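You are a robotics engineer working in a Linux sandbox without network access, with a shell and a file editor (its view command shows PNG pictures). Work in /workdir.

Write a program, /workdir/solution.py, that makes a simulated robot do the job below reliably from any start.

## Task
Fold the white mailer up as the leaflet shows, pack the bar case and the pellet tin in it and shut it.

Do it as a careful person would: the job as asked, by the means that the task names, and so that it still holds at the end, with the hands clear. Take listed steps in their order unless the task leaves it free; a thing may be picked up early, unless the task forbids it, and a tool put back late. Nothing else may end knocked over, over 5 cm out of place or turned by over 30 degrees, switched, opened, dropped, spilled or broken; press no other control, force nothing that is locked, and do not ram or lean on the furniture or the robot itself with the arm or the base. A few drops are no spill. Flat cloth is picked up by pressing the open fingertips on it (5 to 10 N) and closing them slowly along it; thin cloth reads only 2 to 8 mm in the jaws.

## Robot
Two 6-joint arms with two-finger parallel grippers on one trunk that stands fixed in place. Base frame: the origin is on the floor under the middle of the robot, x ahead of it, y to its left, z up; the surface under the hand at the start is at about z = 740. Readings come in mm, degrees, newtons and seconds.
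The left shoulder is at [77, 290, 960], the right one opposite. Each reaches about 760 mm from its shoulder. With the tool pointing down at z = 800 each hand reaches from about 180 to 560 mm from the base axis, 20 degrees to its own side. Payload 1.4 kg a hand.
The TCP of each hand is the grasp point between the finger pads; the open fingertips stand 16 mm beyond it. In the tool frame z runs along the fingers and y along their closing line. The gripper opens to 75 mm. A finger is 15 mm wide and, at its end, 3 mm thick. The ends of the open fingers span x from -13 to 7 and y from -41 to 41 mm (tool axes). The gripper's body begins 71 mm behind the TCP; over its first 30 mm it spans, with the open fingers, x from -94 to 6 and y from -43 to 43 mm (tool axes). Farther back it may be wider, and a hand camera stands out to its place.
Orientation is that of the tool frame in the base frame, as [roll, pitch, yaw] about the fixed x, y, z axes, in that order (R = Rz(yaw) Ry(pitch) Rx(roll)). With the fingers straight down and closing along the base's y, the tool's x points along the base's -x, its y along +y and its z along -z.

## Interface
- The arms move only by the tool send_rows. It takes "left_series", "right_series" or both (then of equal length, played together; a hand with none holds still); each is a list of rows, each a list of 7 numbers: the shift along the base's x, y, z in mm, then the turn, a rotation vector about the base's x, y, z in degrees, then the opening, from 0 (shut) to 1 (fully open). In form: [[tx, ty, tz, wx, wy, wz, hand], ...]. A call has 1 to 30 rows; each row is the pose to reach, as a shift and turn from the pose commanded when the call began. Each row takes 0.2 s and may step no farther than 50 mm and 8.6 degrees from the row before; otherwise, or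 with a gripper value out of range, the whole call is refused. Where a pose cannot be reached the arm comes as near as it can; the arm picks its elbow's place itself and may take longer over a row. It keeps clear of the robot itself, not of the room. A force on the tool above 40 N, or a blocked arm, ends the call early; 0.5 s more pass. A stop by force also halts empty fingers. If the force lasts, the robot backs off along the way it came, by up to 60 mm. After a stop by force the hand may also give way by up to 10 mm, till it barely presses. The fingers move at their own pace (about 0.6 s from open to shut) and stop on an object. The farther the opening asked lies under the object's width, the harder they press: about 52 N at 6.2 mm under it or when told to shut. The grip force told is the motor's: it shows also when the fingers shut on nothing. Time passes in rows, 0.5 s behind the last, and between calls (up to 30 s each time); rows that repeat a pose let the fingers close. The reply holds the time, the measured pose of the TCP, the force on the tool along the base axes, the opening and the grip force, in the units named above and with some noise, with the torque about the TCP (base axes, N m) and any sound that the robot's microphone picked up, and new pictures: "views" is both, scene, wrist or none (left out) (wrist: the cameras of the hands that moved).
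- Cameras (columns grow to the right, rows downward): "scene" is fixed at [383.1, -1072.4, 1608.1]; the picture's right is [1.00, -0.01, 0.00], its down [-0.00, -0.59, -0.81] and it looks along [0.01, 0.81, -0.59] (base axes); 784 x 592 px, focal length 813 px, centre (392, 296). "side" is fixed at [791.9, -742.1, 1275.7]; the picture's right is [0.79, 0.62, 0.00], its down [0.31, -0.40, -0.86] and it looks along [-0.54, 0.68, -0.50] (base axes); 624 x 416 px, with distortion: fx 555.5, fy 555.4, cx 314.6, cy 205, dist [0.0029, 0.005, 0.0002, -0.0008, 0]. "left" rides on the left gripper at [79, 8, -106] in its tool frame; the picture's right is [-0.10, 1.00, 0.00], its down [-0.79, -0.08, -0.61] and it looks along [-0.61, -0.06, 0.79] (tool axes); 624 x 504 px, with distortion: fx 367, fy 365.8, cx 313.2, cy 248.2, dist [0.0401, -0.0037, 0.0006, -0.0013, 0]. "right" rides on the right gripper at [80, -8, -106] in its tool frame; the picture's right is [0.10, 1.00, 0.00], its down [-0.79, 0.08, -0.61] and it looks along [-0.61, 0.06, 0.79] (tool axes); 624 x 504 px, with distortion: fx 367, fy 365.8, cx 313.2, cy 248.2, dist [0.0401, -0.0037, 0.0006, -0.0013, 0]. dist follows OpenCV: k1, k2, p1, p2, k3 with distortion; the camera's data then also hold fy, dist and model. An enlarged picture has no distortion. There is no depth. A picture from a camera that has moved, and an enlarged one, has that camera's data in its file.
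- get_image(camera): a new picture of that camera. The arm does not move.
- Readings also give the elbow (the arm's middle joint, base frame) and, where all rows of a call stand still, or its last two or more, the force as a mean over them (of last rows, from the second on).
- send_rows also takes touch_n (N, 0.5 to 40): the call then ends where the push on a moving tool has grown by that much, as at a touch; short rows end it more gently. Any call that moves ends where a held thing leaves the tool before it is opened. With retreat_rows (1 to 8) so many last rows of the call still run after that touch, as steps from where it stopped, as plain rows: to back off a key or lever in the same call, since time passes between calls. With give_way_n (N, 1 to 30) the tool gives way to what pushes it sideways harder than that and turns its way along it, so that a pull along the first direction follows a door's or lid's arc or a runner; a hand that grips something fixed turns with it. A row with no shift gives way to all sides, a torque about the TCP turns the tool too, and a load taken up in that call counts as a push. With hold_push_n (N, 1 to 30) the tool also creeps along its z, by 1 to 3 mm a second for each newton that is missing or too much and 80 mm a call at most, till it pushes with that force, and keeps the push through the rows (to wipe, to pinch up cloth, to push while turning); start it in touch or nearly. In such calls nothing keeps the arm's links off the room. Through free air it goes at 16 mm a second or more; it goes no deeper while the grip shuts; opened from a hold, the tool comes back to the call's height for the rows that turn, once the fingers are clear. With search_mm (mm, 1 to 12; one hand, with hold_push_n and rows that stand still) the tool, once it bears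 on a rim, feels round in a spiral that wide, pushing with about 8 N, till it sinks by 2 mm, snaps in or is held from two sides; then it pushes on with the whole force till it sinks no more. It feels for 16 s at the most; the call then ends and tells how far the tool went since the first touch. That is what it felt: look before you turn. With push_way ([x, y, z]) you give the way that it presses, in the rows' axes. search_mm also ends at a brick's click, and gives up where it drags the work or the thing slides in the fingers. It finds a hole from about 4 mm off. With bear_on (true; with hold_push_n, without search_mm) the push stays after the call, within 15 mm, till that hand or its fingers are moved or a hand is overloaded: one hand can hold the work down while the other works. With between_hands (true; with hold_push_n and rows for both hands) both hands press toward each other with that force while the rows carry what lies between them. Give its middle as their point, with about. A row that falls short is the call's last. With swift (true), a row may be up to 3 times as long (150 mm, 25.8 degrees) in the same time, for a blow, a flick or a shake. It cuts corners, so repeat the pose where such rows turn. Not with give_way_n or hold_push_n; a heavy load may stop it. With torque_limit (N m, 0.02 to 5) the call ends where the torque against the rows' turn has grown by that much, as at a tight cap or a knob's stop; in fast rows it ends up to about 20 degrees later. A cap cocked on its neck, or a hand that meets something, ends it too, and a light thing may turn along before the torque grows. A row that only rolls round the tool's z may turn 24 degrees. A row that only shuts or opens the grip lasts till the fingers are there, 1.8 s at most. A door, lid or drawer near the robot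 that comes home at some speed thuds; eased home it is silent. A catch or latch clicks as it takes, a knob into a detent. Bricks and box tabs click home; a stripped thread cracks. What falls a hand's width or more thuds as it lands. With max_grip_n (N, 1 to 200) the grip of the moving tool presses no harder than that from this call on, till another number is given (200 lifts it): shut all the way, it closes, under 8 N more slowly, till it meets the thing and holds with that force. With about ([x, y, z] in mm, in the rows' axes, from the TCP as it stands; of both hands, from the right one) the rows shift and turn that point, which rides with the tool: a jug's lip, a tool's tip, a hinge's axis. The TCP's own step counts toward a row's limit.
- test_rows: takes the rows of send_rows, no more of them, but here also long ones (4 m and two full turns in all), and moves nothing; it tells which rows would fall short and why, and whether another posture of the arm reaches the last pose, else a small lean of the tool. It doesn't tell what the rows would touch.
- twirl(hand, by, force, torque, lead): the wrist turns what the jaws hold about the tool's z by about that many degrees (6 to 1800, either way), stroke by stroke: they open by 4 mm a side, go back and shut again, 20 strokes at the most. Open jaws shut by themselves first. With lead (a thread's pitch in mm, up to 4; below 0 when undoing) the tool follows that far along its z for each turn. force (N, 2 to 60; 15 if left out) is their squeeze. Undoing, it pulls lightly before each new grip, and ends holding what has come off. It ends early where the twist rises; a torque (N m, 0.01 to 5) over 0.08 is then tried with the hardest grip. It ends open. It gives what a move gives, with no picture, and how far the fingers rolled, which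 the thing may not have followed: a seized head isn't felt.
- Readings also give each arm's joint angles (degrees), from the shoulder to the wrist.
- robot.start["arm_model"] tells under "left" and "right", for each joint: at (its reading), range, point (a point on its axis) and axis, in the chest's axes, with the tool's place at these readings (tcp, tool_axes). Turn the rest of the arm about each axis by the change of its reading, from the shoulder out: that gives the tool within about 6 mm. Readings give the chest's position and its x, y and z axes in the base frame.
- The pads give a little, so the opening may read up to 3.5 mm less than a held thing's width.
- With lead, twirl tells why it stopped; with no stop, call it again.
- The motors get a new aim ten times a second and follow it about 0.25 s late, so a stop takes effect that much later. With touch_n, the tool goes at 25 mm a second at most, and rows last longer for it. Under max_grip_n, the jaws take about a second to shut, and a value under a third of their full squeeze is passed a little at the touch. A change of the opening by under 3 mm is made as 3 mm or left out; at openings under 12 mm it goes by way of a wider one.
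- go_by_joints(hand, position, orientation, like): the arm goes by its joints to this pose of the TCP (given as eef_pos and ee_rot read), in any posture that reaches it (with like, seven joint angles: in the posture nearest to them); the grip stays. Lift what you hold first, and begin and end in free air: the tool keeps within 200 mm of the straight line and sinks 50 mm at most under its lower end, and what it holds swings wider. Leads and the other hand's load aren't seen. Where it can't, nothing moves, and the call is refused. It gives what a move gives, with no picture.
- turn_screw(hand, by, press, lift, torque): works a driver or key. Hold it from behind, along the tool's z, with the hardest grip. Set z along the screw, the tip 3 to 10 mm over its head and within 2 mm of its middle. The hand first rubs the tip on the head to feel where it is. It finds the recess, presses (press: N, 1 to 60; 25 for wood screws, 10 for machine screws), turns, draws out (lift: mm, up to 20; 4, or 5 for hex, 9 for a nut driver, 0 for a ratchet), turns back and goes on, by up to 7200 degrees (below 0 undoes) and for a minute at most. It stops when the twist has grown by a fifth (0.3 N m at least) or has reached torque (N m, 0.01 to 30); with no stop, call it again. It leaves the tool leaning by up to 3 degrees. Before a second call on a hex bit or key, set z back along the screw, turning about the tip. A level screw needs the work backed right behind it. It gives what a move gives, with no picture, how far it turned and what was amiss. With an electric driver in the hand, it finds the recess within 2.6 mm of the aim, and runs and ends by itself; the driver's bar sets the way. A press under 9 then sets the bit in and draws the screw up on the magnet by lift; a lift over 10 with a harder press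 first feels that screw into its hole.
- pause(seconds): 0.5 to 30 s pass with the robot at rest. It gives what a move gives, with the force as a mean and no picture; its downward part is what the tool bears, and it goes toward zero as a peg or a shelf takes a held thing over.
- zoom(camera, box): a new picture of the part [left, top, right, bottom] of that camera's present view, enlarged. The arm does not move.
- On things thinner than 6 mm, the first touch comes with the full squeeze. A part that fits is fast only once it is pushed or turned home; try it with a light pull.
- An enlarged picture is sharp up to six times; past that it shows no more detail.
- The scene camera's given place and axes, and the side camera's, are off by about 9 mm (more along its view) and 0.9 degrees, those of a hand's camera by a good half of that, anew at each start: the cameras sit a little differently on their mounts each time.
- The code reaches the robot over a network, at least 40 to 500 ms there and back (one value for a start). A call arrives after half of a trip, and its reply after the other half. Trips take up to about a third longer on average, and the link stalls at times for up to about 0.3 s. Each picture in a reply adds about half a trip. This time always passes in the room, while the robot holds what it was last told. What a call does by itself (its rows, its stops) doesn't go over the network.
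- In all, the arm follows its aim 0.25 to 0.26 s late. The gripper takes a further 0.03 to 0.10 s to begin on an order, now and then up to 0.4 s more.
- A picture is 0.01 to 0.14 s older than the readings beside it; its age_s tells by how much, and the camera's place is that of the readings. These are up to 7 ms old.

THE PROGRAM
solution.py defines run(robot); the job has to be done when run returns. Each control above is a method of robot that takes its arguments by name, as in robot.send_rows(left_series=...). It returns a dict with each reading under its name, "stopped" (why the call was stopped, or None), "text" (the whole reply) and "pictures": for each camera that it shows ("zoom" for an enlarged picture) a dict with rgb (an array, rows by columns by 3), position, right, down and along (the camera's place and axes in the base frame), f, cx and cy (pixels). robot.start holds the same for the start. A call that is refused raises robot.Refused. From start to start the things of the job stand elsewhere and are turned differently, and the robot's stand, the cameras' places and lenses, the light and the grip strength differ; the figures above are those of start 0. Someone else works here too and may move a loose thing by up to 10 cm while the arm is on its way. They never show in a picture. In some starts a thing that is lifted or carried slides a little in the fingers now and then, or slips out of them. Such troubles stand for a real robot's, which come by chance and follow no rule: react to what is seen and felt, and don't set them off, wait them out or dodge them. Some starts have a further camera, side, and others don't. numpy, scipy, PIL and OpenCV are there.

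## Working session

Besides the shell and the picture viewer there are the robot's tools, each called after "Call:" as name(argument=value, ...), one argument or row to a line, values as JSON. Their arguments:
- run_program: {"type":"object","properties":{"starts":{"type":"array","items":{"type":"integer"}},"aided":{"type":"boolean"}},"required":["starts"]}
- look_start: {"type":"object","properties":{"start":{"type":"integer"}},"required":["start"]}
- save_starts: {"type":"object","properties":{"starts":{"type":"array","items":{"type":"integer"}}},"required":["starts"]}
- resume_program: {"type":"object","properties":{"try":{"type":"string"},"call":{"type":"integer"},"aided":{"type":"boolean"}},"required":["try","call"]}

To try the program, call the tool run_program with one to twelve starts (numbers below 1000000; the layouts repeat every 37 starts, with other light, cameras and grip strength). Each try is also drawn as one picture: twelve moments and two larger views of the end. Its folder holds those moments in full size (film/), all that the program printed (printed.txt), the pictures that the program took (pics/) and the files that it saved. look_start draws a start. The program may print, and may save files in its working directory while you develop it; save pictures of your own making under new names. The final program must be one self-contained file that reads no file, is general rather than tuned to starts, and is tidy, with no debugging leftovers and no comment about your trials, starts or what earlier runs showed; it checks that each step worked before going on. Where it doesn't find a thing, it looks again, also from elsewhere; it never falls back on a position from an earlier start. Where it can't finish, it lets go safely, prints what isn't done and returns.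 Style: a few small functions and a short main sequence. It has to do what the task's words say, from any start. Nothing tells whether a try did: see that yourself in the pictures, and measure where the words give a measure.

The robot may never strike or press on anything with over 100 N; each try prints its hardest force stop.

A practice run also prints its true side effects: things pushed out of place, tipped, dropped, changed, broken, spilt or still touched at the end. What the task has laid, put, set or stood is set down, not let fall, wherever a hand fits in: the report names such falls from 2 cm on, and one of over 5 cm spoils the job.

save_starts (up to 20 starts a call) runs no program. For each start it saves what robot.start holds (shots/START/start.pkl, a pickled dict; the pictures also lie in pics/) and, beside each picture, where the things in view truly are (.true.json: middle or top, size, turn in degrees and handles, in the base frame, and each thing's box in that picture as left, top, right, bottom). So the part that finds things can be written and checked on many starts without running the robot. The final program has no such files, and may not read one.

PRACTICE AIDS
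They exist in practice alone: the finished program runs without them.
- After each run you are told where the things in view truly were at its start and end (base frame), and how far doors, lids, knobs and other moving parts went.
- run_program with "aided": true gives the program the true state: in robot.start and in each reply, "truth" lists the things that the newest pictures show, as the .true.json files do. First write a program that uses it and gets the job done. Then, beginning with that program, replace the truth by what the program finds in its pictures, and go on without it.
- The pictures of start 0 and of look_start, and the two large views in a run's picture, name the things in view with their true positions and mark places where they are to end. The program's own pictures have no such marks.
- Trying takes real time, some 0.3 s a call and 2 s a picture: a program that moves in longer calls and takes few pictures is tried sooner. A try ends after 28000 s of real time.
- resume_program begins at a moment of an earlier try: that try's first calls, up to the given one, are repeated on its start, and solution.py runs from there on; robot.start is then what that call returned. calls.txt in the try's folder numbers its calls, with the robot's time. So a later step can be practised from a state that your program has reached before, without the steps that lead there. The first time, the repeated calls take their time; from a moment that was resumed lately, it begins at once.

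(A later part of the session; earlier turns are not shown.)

View /tmp/m.png

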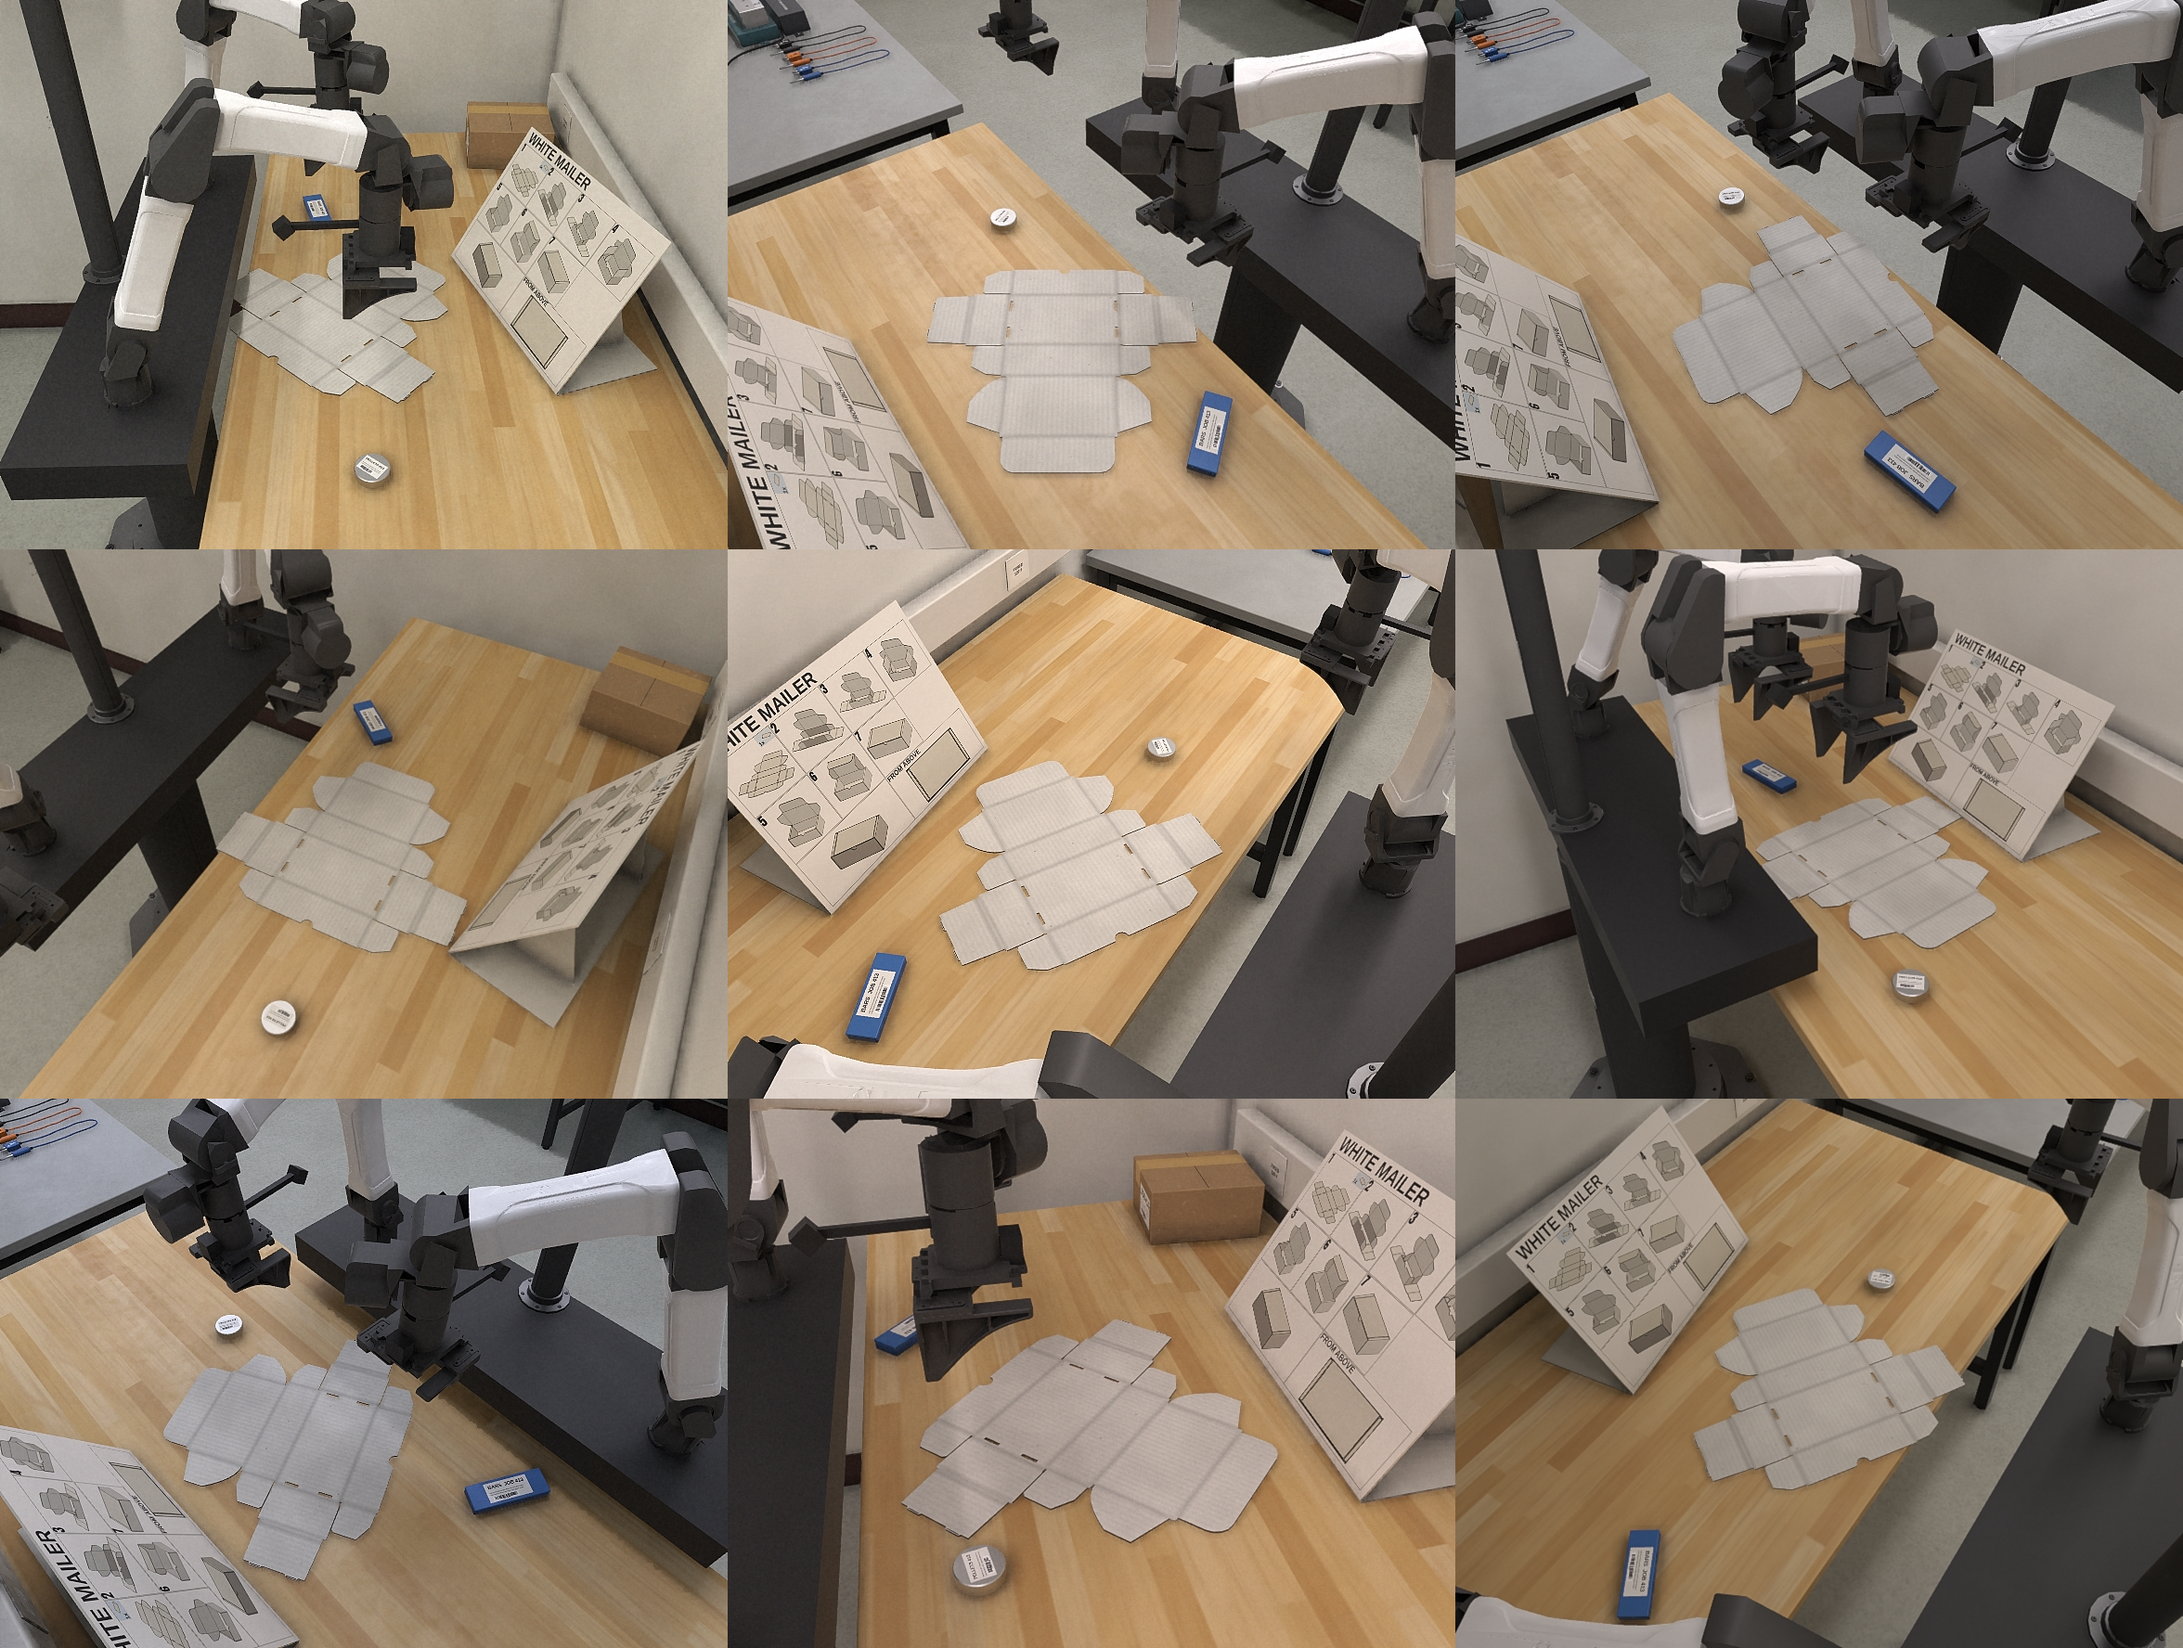

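```bash
cd /workdir; python3 -c "import mujoco; print(mujoco.__version__)"; python3 - <<'E'
import importlib.metadata as m
print(sorted((d.metadata['Name'],d.version) for d in m.distributions()))
E
cat > solution.py <<'E'
import numpy as np
from PIL import Image
def run(robot):
    r=robot.zoom(camera="scene", box=[0,50,290,400])
    r=robot.zoom(camera="scene", box=[0,150,140,270])
    r=robot.zoom(camera="scene", box=[90,70,230,200])
    r=robot.zoom(camera="scene", box=[30,230,190,370])
    r=robot.zoom(camera="scene", box=[130,160,280,300])
    r=robot.zoom(camera="scene", box=[210,210,550,470])
    print(r['text'])
E
```

```text
3.10.0
[('PyOpenGL', '3.1.10'), ('absl-py', '2.2.2'), ('etils', '1.12.0'), ('fsspec', '2024.12.0'), ('glfw', '2.10.0'), ('importlib_resources', '6.4.4'), ('mujoco', '3.10.0'), ('numpy', '2.3.5'), ('opencv-python-headless', '4.12.0.88'), ('pillow', '12.3.0'), ('scipy', '1.16.1'), ('typing_extensions', '4.15.0'), ('zipp', '3.21.0')]
```

Call:
run_program(
  starts=[4],
  aided=true,
)

```text
start 4: the program ran to its end; ended at 1 s after 6 calls; force stops 0; side effects: none; picture: runs/003_start4/film.png
truly, at the start (base frame, mm): white mailer middle [445.0, -132.0, 741.0], turned -118.0 degrees; bar case middle [571.0, 193.0, 748.0], turned -64.0 degrees; white mailer inside top [449.0, -134.0, 743.0], turned -118.0 degrees; pellet tin middle [498.0, -456.0, 748.0], turned 138.0 degrees; white mailer right inner wall middle [352.0, -305.0, 741.0], turned to 0.0 degrees (shut 90.0, open 0.0); white mailer right wall top middle [368.0, -276.0, 741.0], turned to 0.0 degrees (shut 90.0, open 0.0); white mailer right outer wall middle [384.0, -246.0, 741.0], turned to -0.0 degrees (shut 90.0, open 0.0); white mailer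 right front ear middle [316.0, -198.0, 741.0], turned to -0.0 degrees (shut 90.0, open 0.0); white mailer right back ear middle [462.0, -276.0, 741.0], turned to 0.0 degrees (shut 90.0, open 0.0)
truly, at the end (base frame, mm): white mailer middle [445.0, -132.0, 741.0], turned -118.0 degrees; bar case middle [571.0, 193.0, 748.0], turned -64.0 degrees; white mailer inside top [449.0, -134.0, 743.0], turned -118.0 degrees; pellet tin middle [498.0, -456.0, 748.0], turned 138.0 degrees; white mailer right inner wall middle [352.0, -305.0, 741.0], turned to 0.0 degrees (shut 90.0, open 0.0); white mailer right wall top middle [368.0, -276.0, 741.0], turned to 0.0 degrees (shut 90.0, open 0.0); white mailer right outer wall middle [384.0, -246.0, 741.0], turned to -0.0 degrees (shut 90.0, open 0.0); white mailer right front ear middle [316.0, -198.0, 741.0], turned to -0.0 degrees (shut 90.0, open 0.0); white mailer right back ear middle [462.0, -276.0, 741.0], turned to 0.0 degrees (shut 90.0, open 0.0)
truly, parts that move: white mailer right inner wall turns from 90 (shut) to 0 (open) degrees: 0 at the start, 0 to 0 on the way, 0 at the end; white mailer right wall top turns from 90 (shut) to 0 (open) degrees: 0 at the start, 0 to 0 on the way, 0 at the end; white mailer right outer wall turns from 90 (shut) to 0 (open) degrees: -0 at the start, -0 to -0 on the way, -0 at the end; white mailer right front ear turns from 90 (shut) to 0 (open) degrees: -0 at the start, -0 to -0 on the way, -0 at the end; white mailer right back ear turns from 90 (shut) to 0 (open) degrees: 0 at the start, 0 to 0 on the way, 0 at the end
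2.28 times; it has an f, cx and cy of its own
```

```bash
cd /workdir; ls -R runs | head -50; cat runs/003_start4/calls.txt; cat runs/003_start4/printed.txt
```

```text
runs:
003_start4

runs/003_start4:
calls.txt
film
film.png
pics
printed.txt
solution.py

runs/003_start4/film:
00_0s.png
01_0s.png
02_0s.png
03_0s.png
04_0s.png
05_0s.png
06_1s.png
07_1s.png
08_1s.png
09_1s.png
10_1s.png
11_1s.png

runs/003_start4/pics:
000_left.json
000_left.png
000_right.json
000_right.png
000_scene.json
000_scene.png
000_side.json
000_side.png
001_zoom.json
001_zoom.png
002_zoom.json
002_zoom.png
003_zoom.json
003_zoom.png
004_zoom.json
004_zoom.png
005_zoom.json
005_zoom.png
006_zoom.json
006_zoom.png
1 0.1 s zoom
2 0.4 s zoom
3 0.6 s zoom
4 0.8 s zoom
5 1.0 s zoom
6 1.3 s zoom
2.28 times; it has an f, cx and cy of its own
```

View /workdir/runs/003_start4/pics/001_zoom.png

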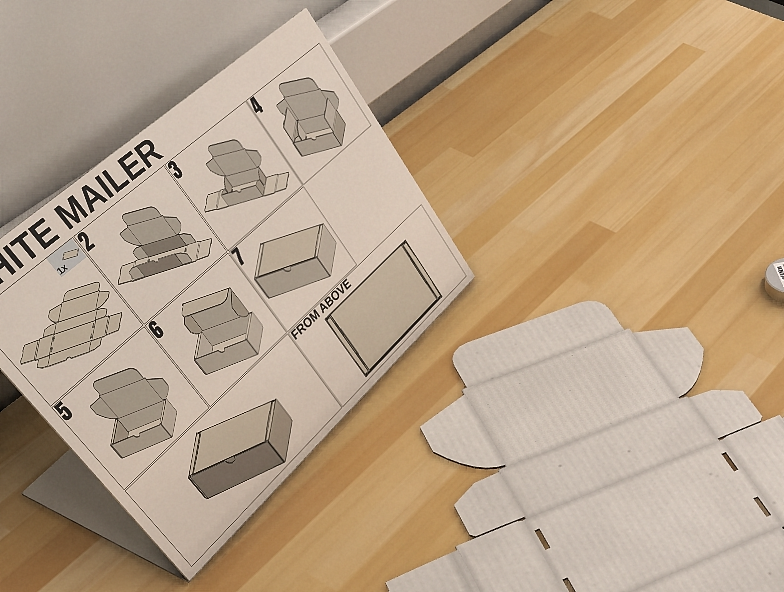

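View /workdir/runs/003_start4/pics/002_zoom.png

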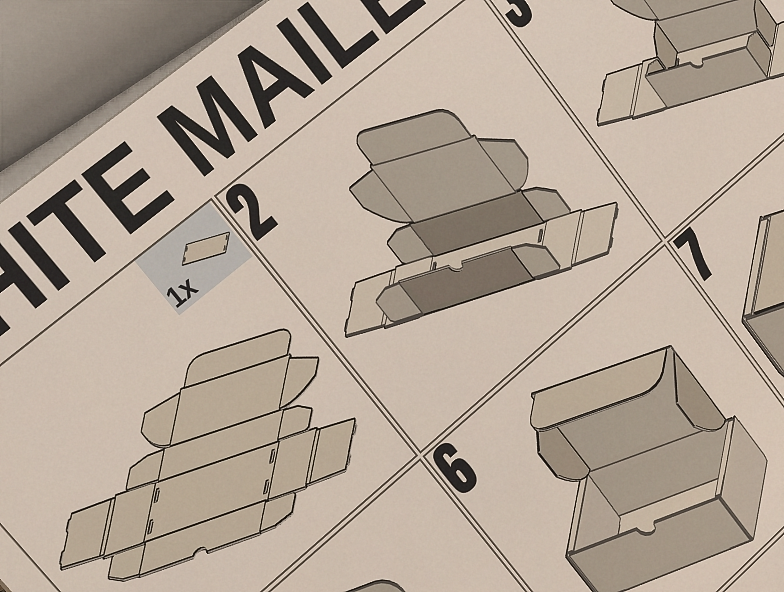

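View /workdir/runs/003_start4/pics/003_zoom.png

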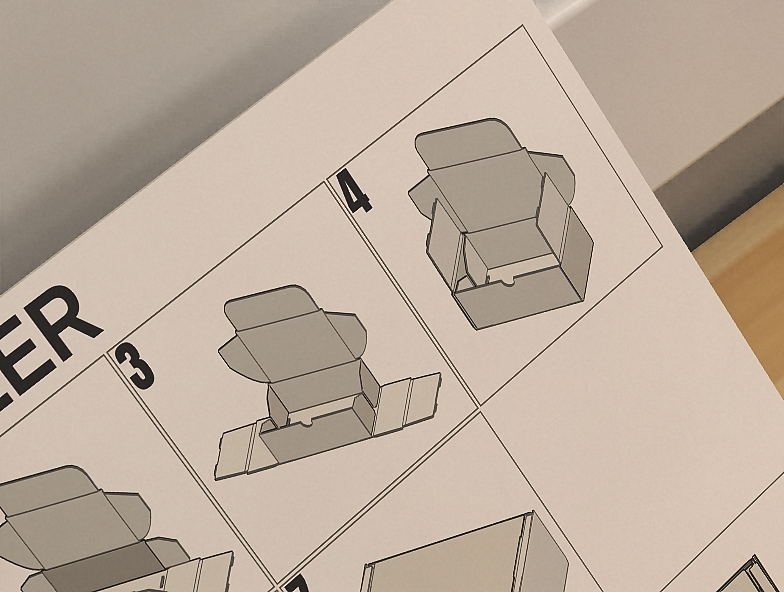

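View /workdir/runs/003_start4/pics/004_zoom.png

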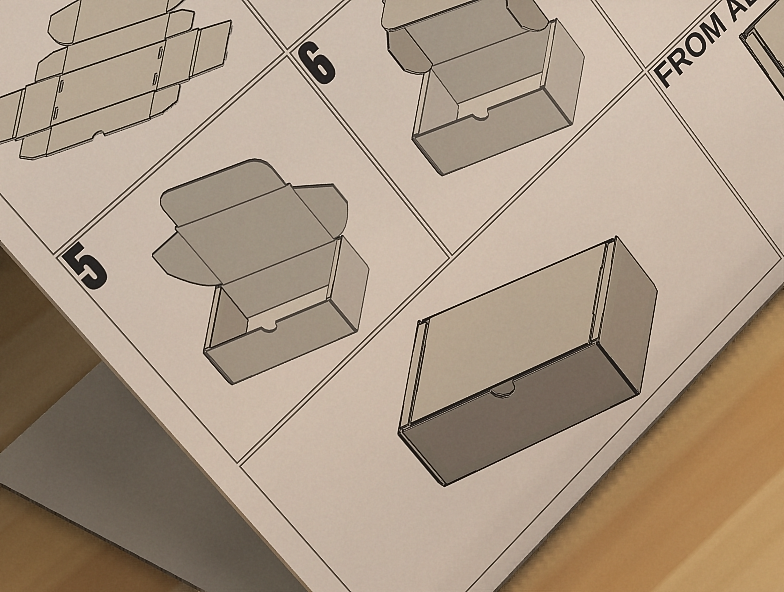

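View /workdir/runs/003_start4/pics/006_zoom.png

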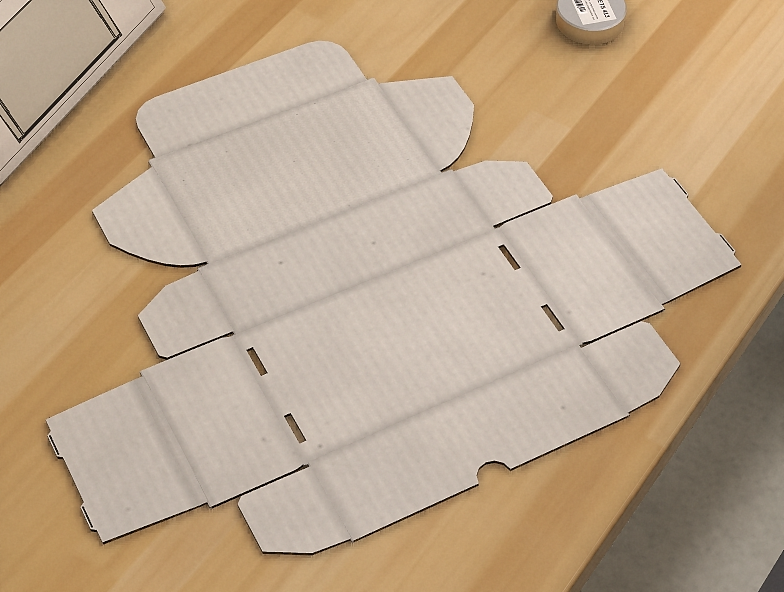

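View /workdir/runs/003_start4/film.png

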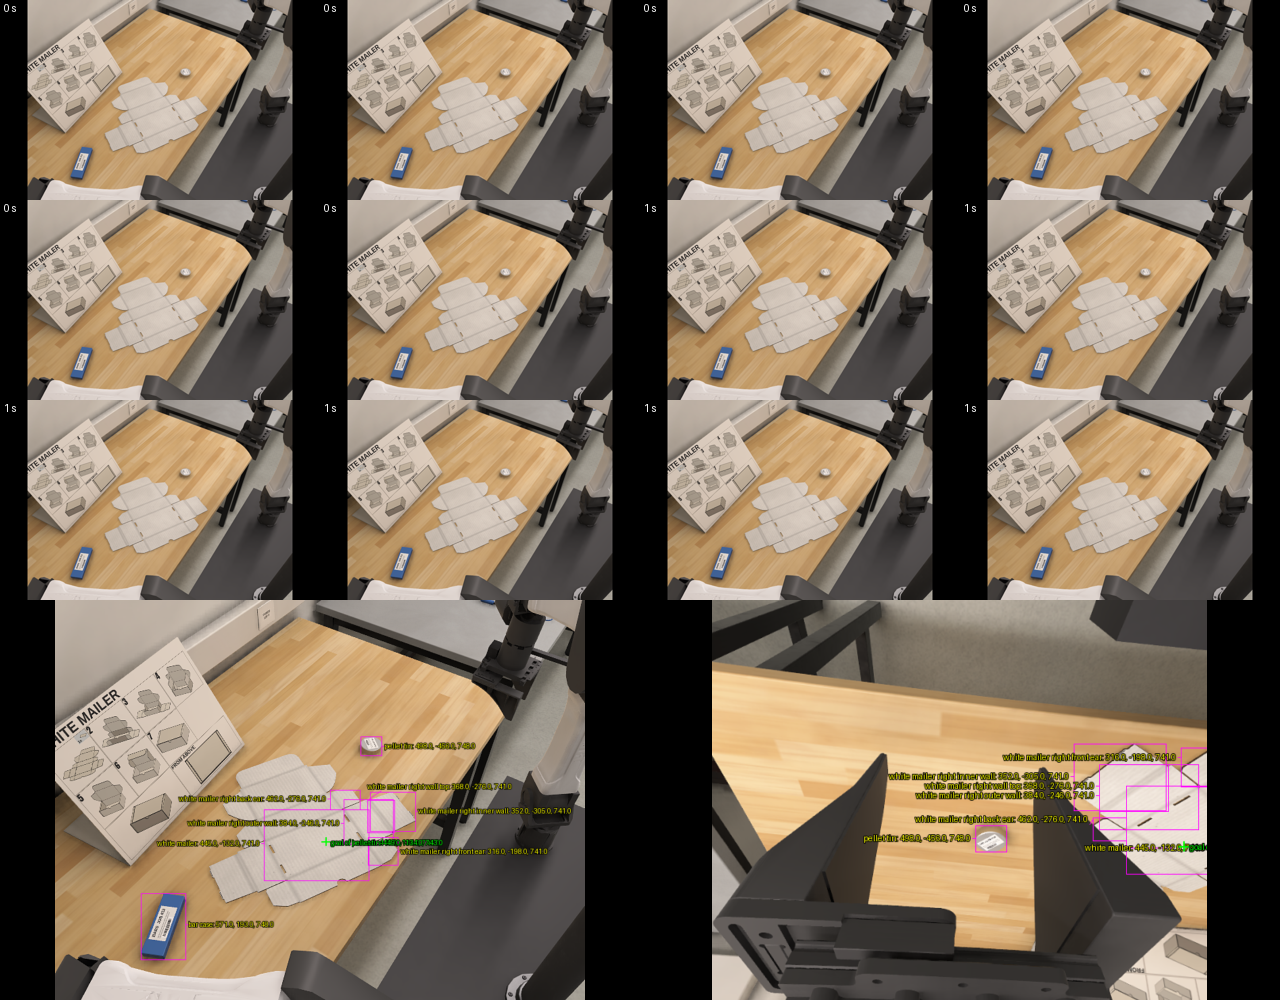

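```bash
cd /workdir; python3 - <<'E'
import json,pickle,glob,numpy as np,collections
acc=collections.defaultdict(lambda: collections.defaultdict(list))
for s in range(37):
    T={}
    for f in glob.glob(f'shots/{s}/pics/*.true.json'):
        for t in json.load(open(f))['things']: T[t['name']]=t
    m=T['white mailer']; c=np.array(m['centre']); a=np.radians(m['yaw'])
    # refine yaw
    if 'white mailer left inner wall' in T and 'white mailer right inner wall' in T:
        d=np.array(T['white mailer right inner wall']['handles'][0])-np.array(T['white mailer left inner wall']['handles'][0]); a=np.arctan2(d[1],d[0])
    R=np.array([[np.cos(a),np.sin(a),0],[-np.sin(a),np.cos(a),0],[0,0,1]])
    for k,t in T.items():
        if 'moves' in t:
            acc[k]['c'].append(R@(np.array(t['centre'])-c)); acc[k]['p'].append(R@(np.array(t['pivot'])-c)); acc[k]['ax'].append(R@np.array(t['axis']))
            if 'handles' in t: acc[k]['h'].append(R@(np.array(t['handles'][0])-c))
            acc[k]['now'].append([t['now']]+t['shut_open'])
for k,v in sorted(acc.items()):
    print(k,len(v['c']),{a:np.round(np.mean(b,0),1).tolist() for a,b in v.items()}, np.round(np.std(v['c'],0),1))
E
python3 -c "
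from PIL import Image
for k in range(1,4):
  W=Image.new('RGB',(784*3,592*3))
  for i in range(9):
    W.paste(Image.open(f'shots/{i+9*k}/pics/000_scene.png'),(784*(i%3),592*(i//3)))
  W.resize((1764,1332)).save(f'/tmp/m{k}.png')
"
```

```text
white mailer back wall 33 {'c': [0.1, 84.7, 0.0], 'p': [-0.1, 54.0, 0.0], 'ax': [1.0, -0.0, 0.0], 'now': [0.0, 90.0, 0.0]} [0.4 0.4 0. ]
white mailer front wall 33 {'c': [-0.1, -84.3, 0.0], 'p': [-0.1, -54.0, 0.0], 'ax': [-1.0, 0.0, 0.0], 'now': [0.0, 90.0, 0.0]} [0.6 0.4 0. ]
white mailer left back ear 23 {'c': [-118.5, 83.2, 0.0], 'p': [-94.8, 85.3, 0.0], 'ax': [0.0, 1.0, 0.0], 'h': [-136.8, 79.5, 0.0], 'now': [0.0, 90.0, 0.0]} [0.5 0.6 0. ]
white mailer left front ear 32 {'c': [-118.7, -83.0, 0.0], 'p': [-94.9, -85.3, 0.0], 'ax': [0.0, 1.0, 0.0], 'h': [-137.0, -79.2, 0.0], 'now': [0.0, 90.0, 0.0]} [0.6 0.6 0. ]
white mailer left inner wall 20 {'c': [-196.1, 0.3, 0.0], 'p': [-166.2, 0.2, 0.0], 'ax': [0.0, 1.0, 0.0], 'h': [-218.6, 0.3, 0.0], 'now': [0.0, 90.0, 0.0]} [0.4 0.7 0. ]
white mailer left lid wing 15 {'c': [-109.0, 168.0, 0.0], 'p': [-86.6, 166.0, 0.0], 'ax': [0.0, 1.0, 0.0], 'h': [-130.6, 178.9, 0.0], 'now': [0.0, 90.0, 0.0]} [0.8 0.5 0. ]
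white mailer left outer wall 30 {'c': [-129.0, 0.1, 0.0], 'p': [-98.3, 0.1, 0.0], 'ax': [0.0, 1.0, 0.0], 'now': [0.0, 90.0, 0.0]} [0.4 0.5 0. ]
white mailer left wall top 23 {'c': [-162.8, 0.2, 0.0], 'p': [-159.3, 0.3, 0.0], 'ax': [0.0, 1.0, 0.0], 'now': [0.0, 90.0, 0.0]} [0.3 0.7 0. ]
white mailer lid 22 {'c': [0.3, 167.4, 0.0], 'p': [0.1, 115.0, 0.0], 'ax': [1.0, -0.0, 0.0], 'now': [0.0, 90.0, 0.0]} [0.8 0.3 0. ]
white mailer right back ear 31 {'c': [118.7, 83.0, 0.0], 'p': [94.9, 85.2, 0.0], 'ax': [-0.0, -1.0, 0.0], 'h': [136.9, 79.1, 0.0], 'now': [0.0, 90.0, 0.0]} [0.5 0.6 0. ]
white mailer right front ear 32 {'c': [118.6, -83.2, 0.0], 'p': [94.7, -85.4, 0.0], 'ax': [-0.0, -1.0, 0.0], 'h': [136.8, -79.3, 0.0], 'now': [0.0, 90.0, 0.0]} [0.5 0.5 0. ]
white mailer right inner wall 29 {'c': [196.1, 0.0, 0.0], 'p': [166.0, 0.1, 0.0], 'ax': [0.0, -1.0, 0.0], 'h': [218.3, -0.0, 0.0], 'now': [0.0, 90.0, 0.0]} [0.4 0.6 0. ]
white mailer right lid wing 21 {'c': [109.4, 167.8, 0.0], 'p': [87.0, 165.8, 0.0], 'ax': [-0.0, -1.0, 0.0], 'h': [130.9, 178.5, 0.0], 'now': [0.0, 90.0, 0.0]} [0.7 0.4 0. ]
white mailer right outer wall 35 {'c': [129.0, -0.1, 0.0], 'p': [98.2, -0.1, 0.0], 'ax': [-0.0, -1.0, 0.0], 'now': [0.0, 90.0, 0.0]} [0.4 0.5 0. ]
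white mailer right wall top 30 {'c': [162.7, -0.0, 0.0], 'p': [159.2, -0.1, 0.0], 'ax': [-0.0, -1.0, 0.0], 'now': [0.0, 90.0, 0.0]} [0.4 0.5 0. ]
white mailer tuck flap 12 {'c': [0.3, 246.7, 0.0], 'p': [0.2, 219.5, 0.0], 'ax': [1.0, -0.0, 0.0], 'h': [0.1, 265.9, 0.0], 'now': [0.0, 90.0, 0.0]} [1.  0.4 0. ]
```

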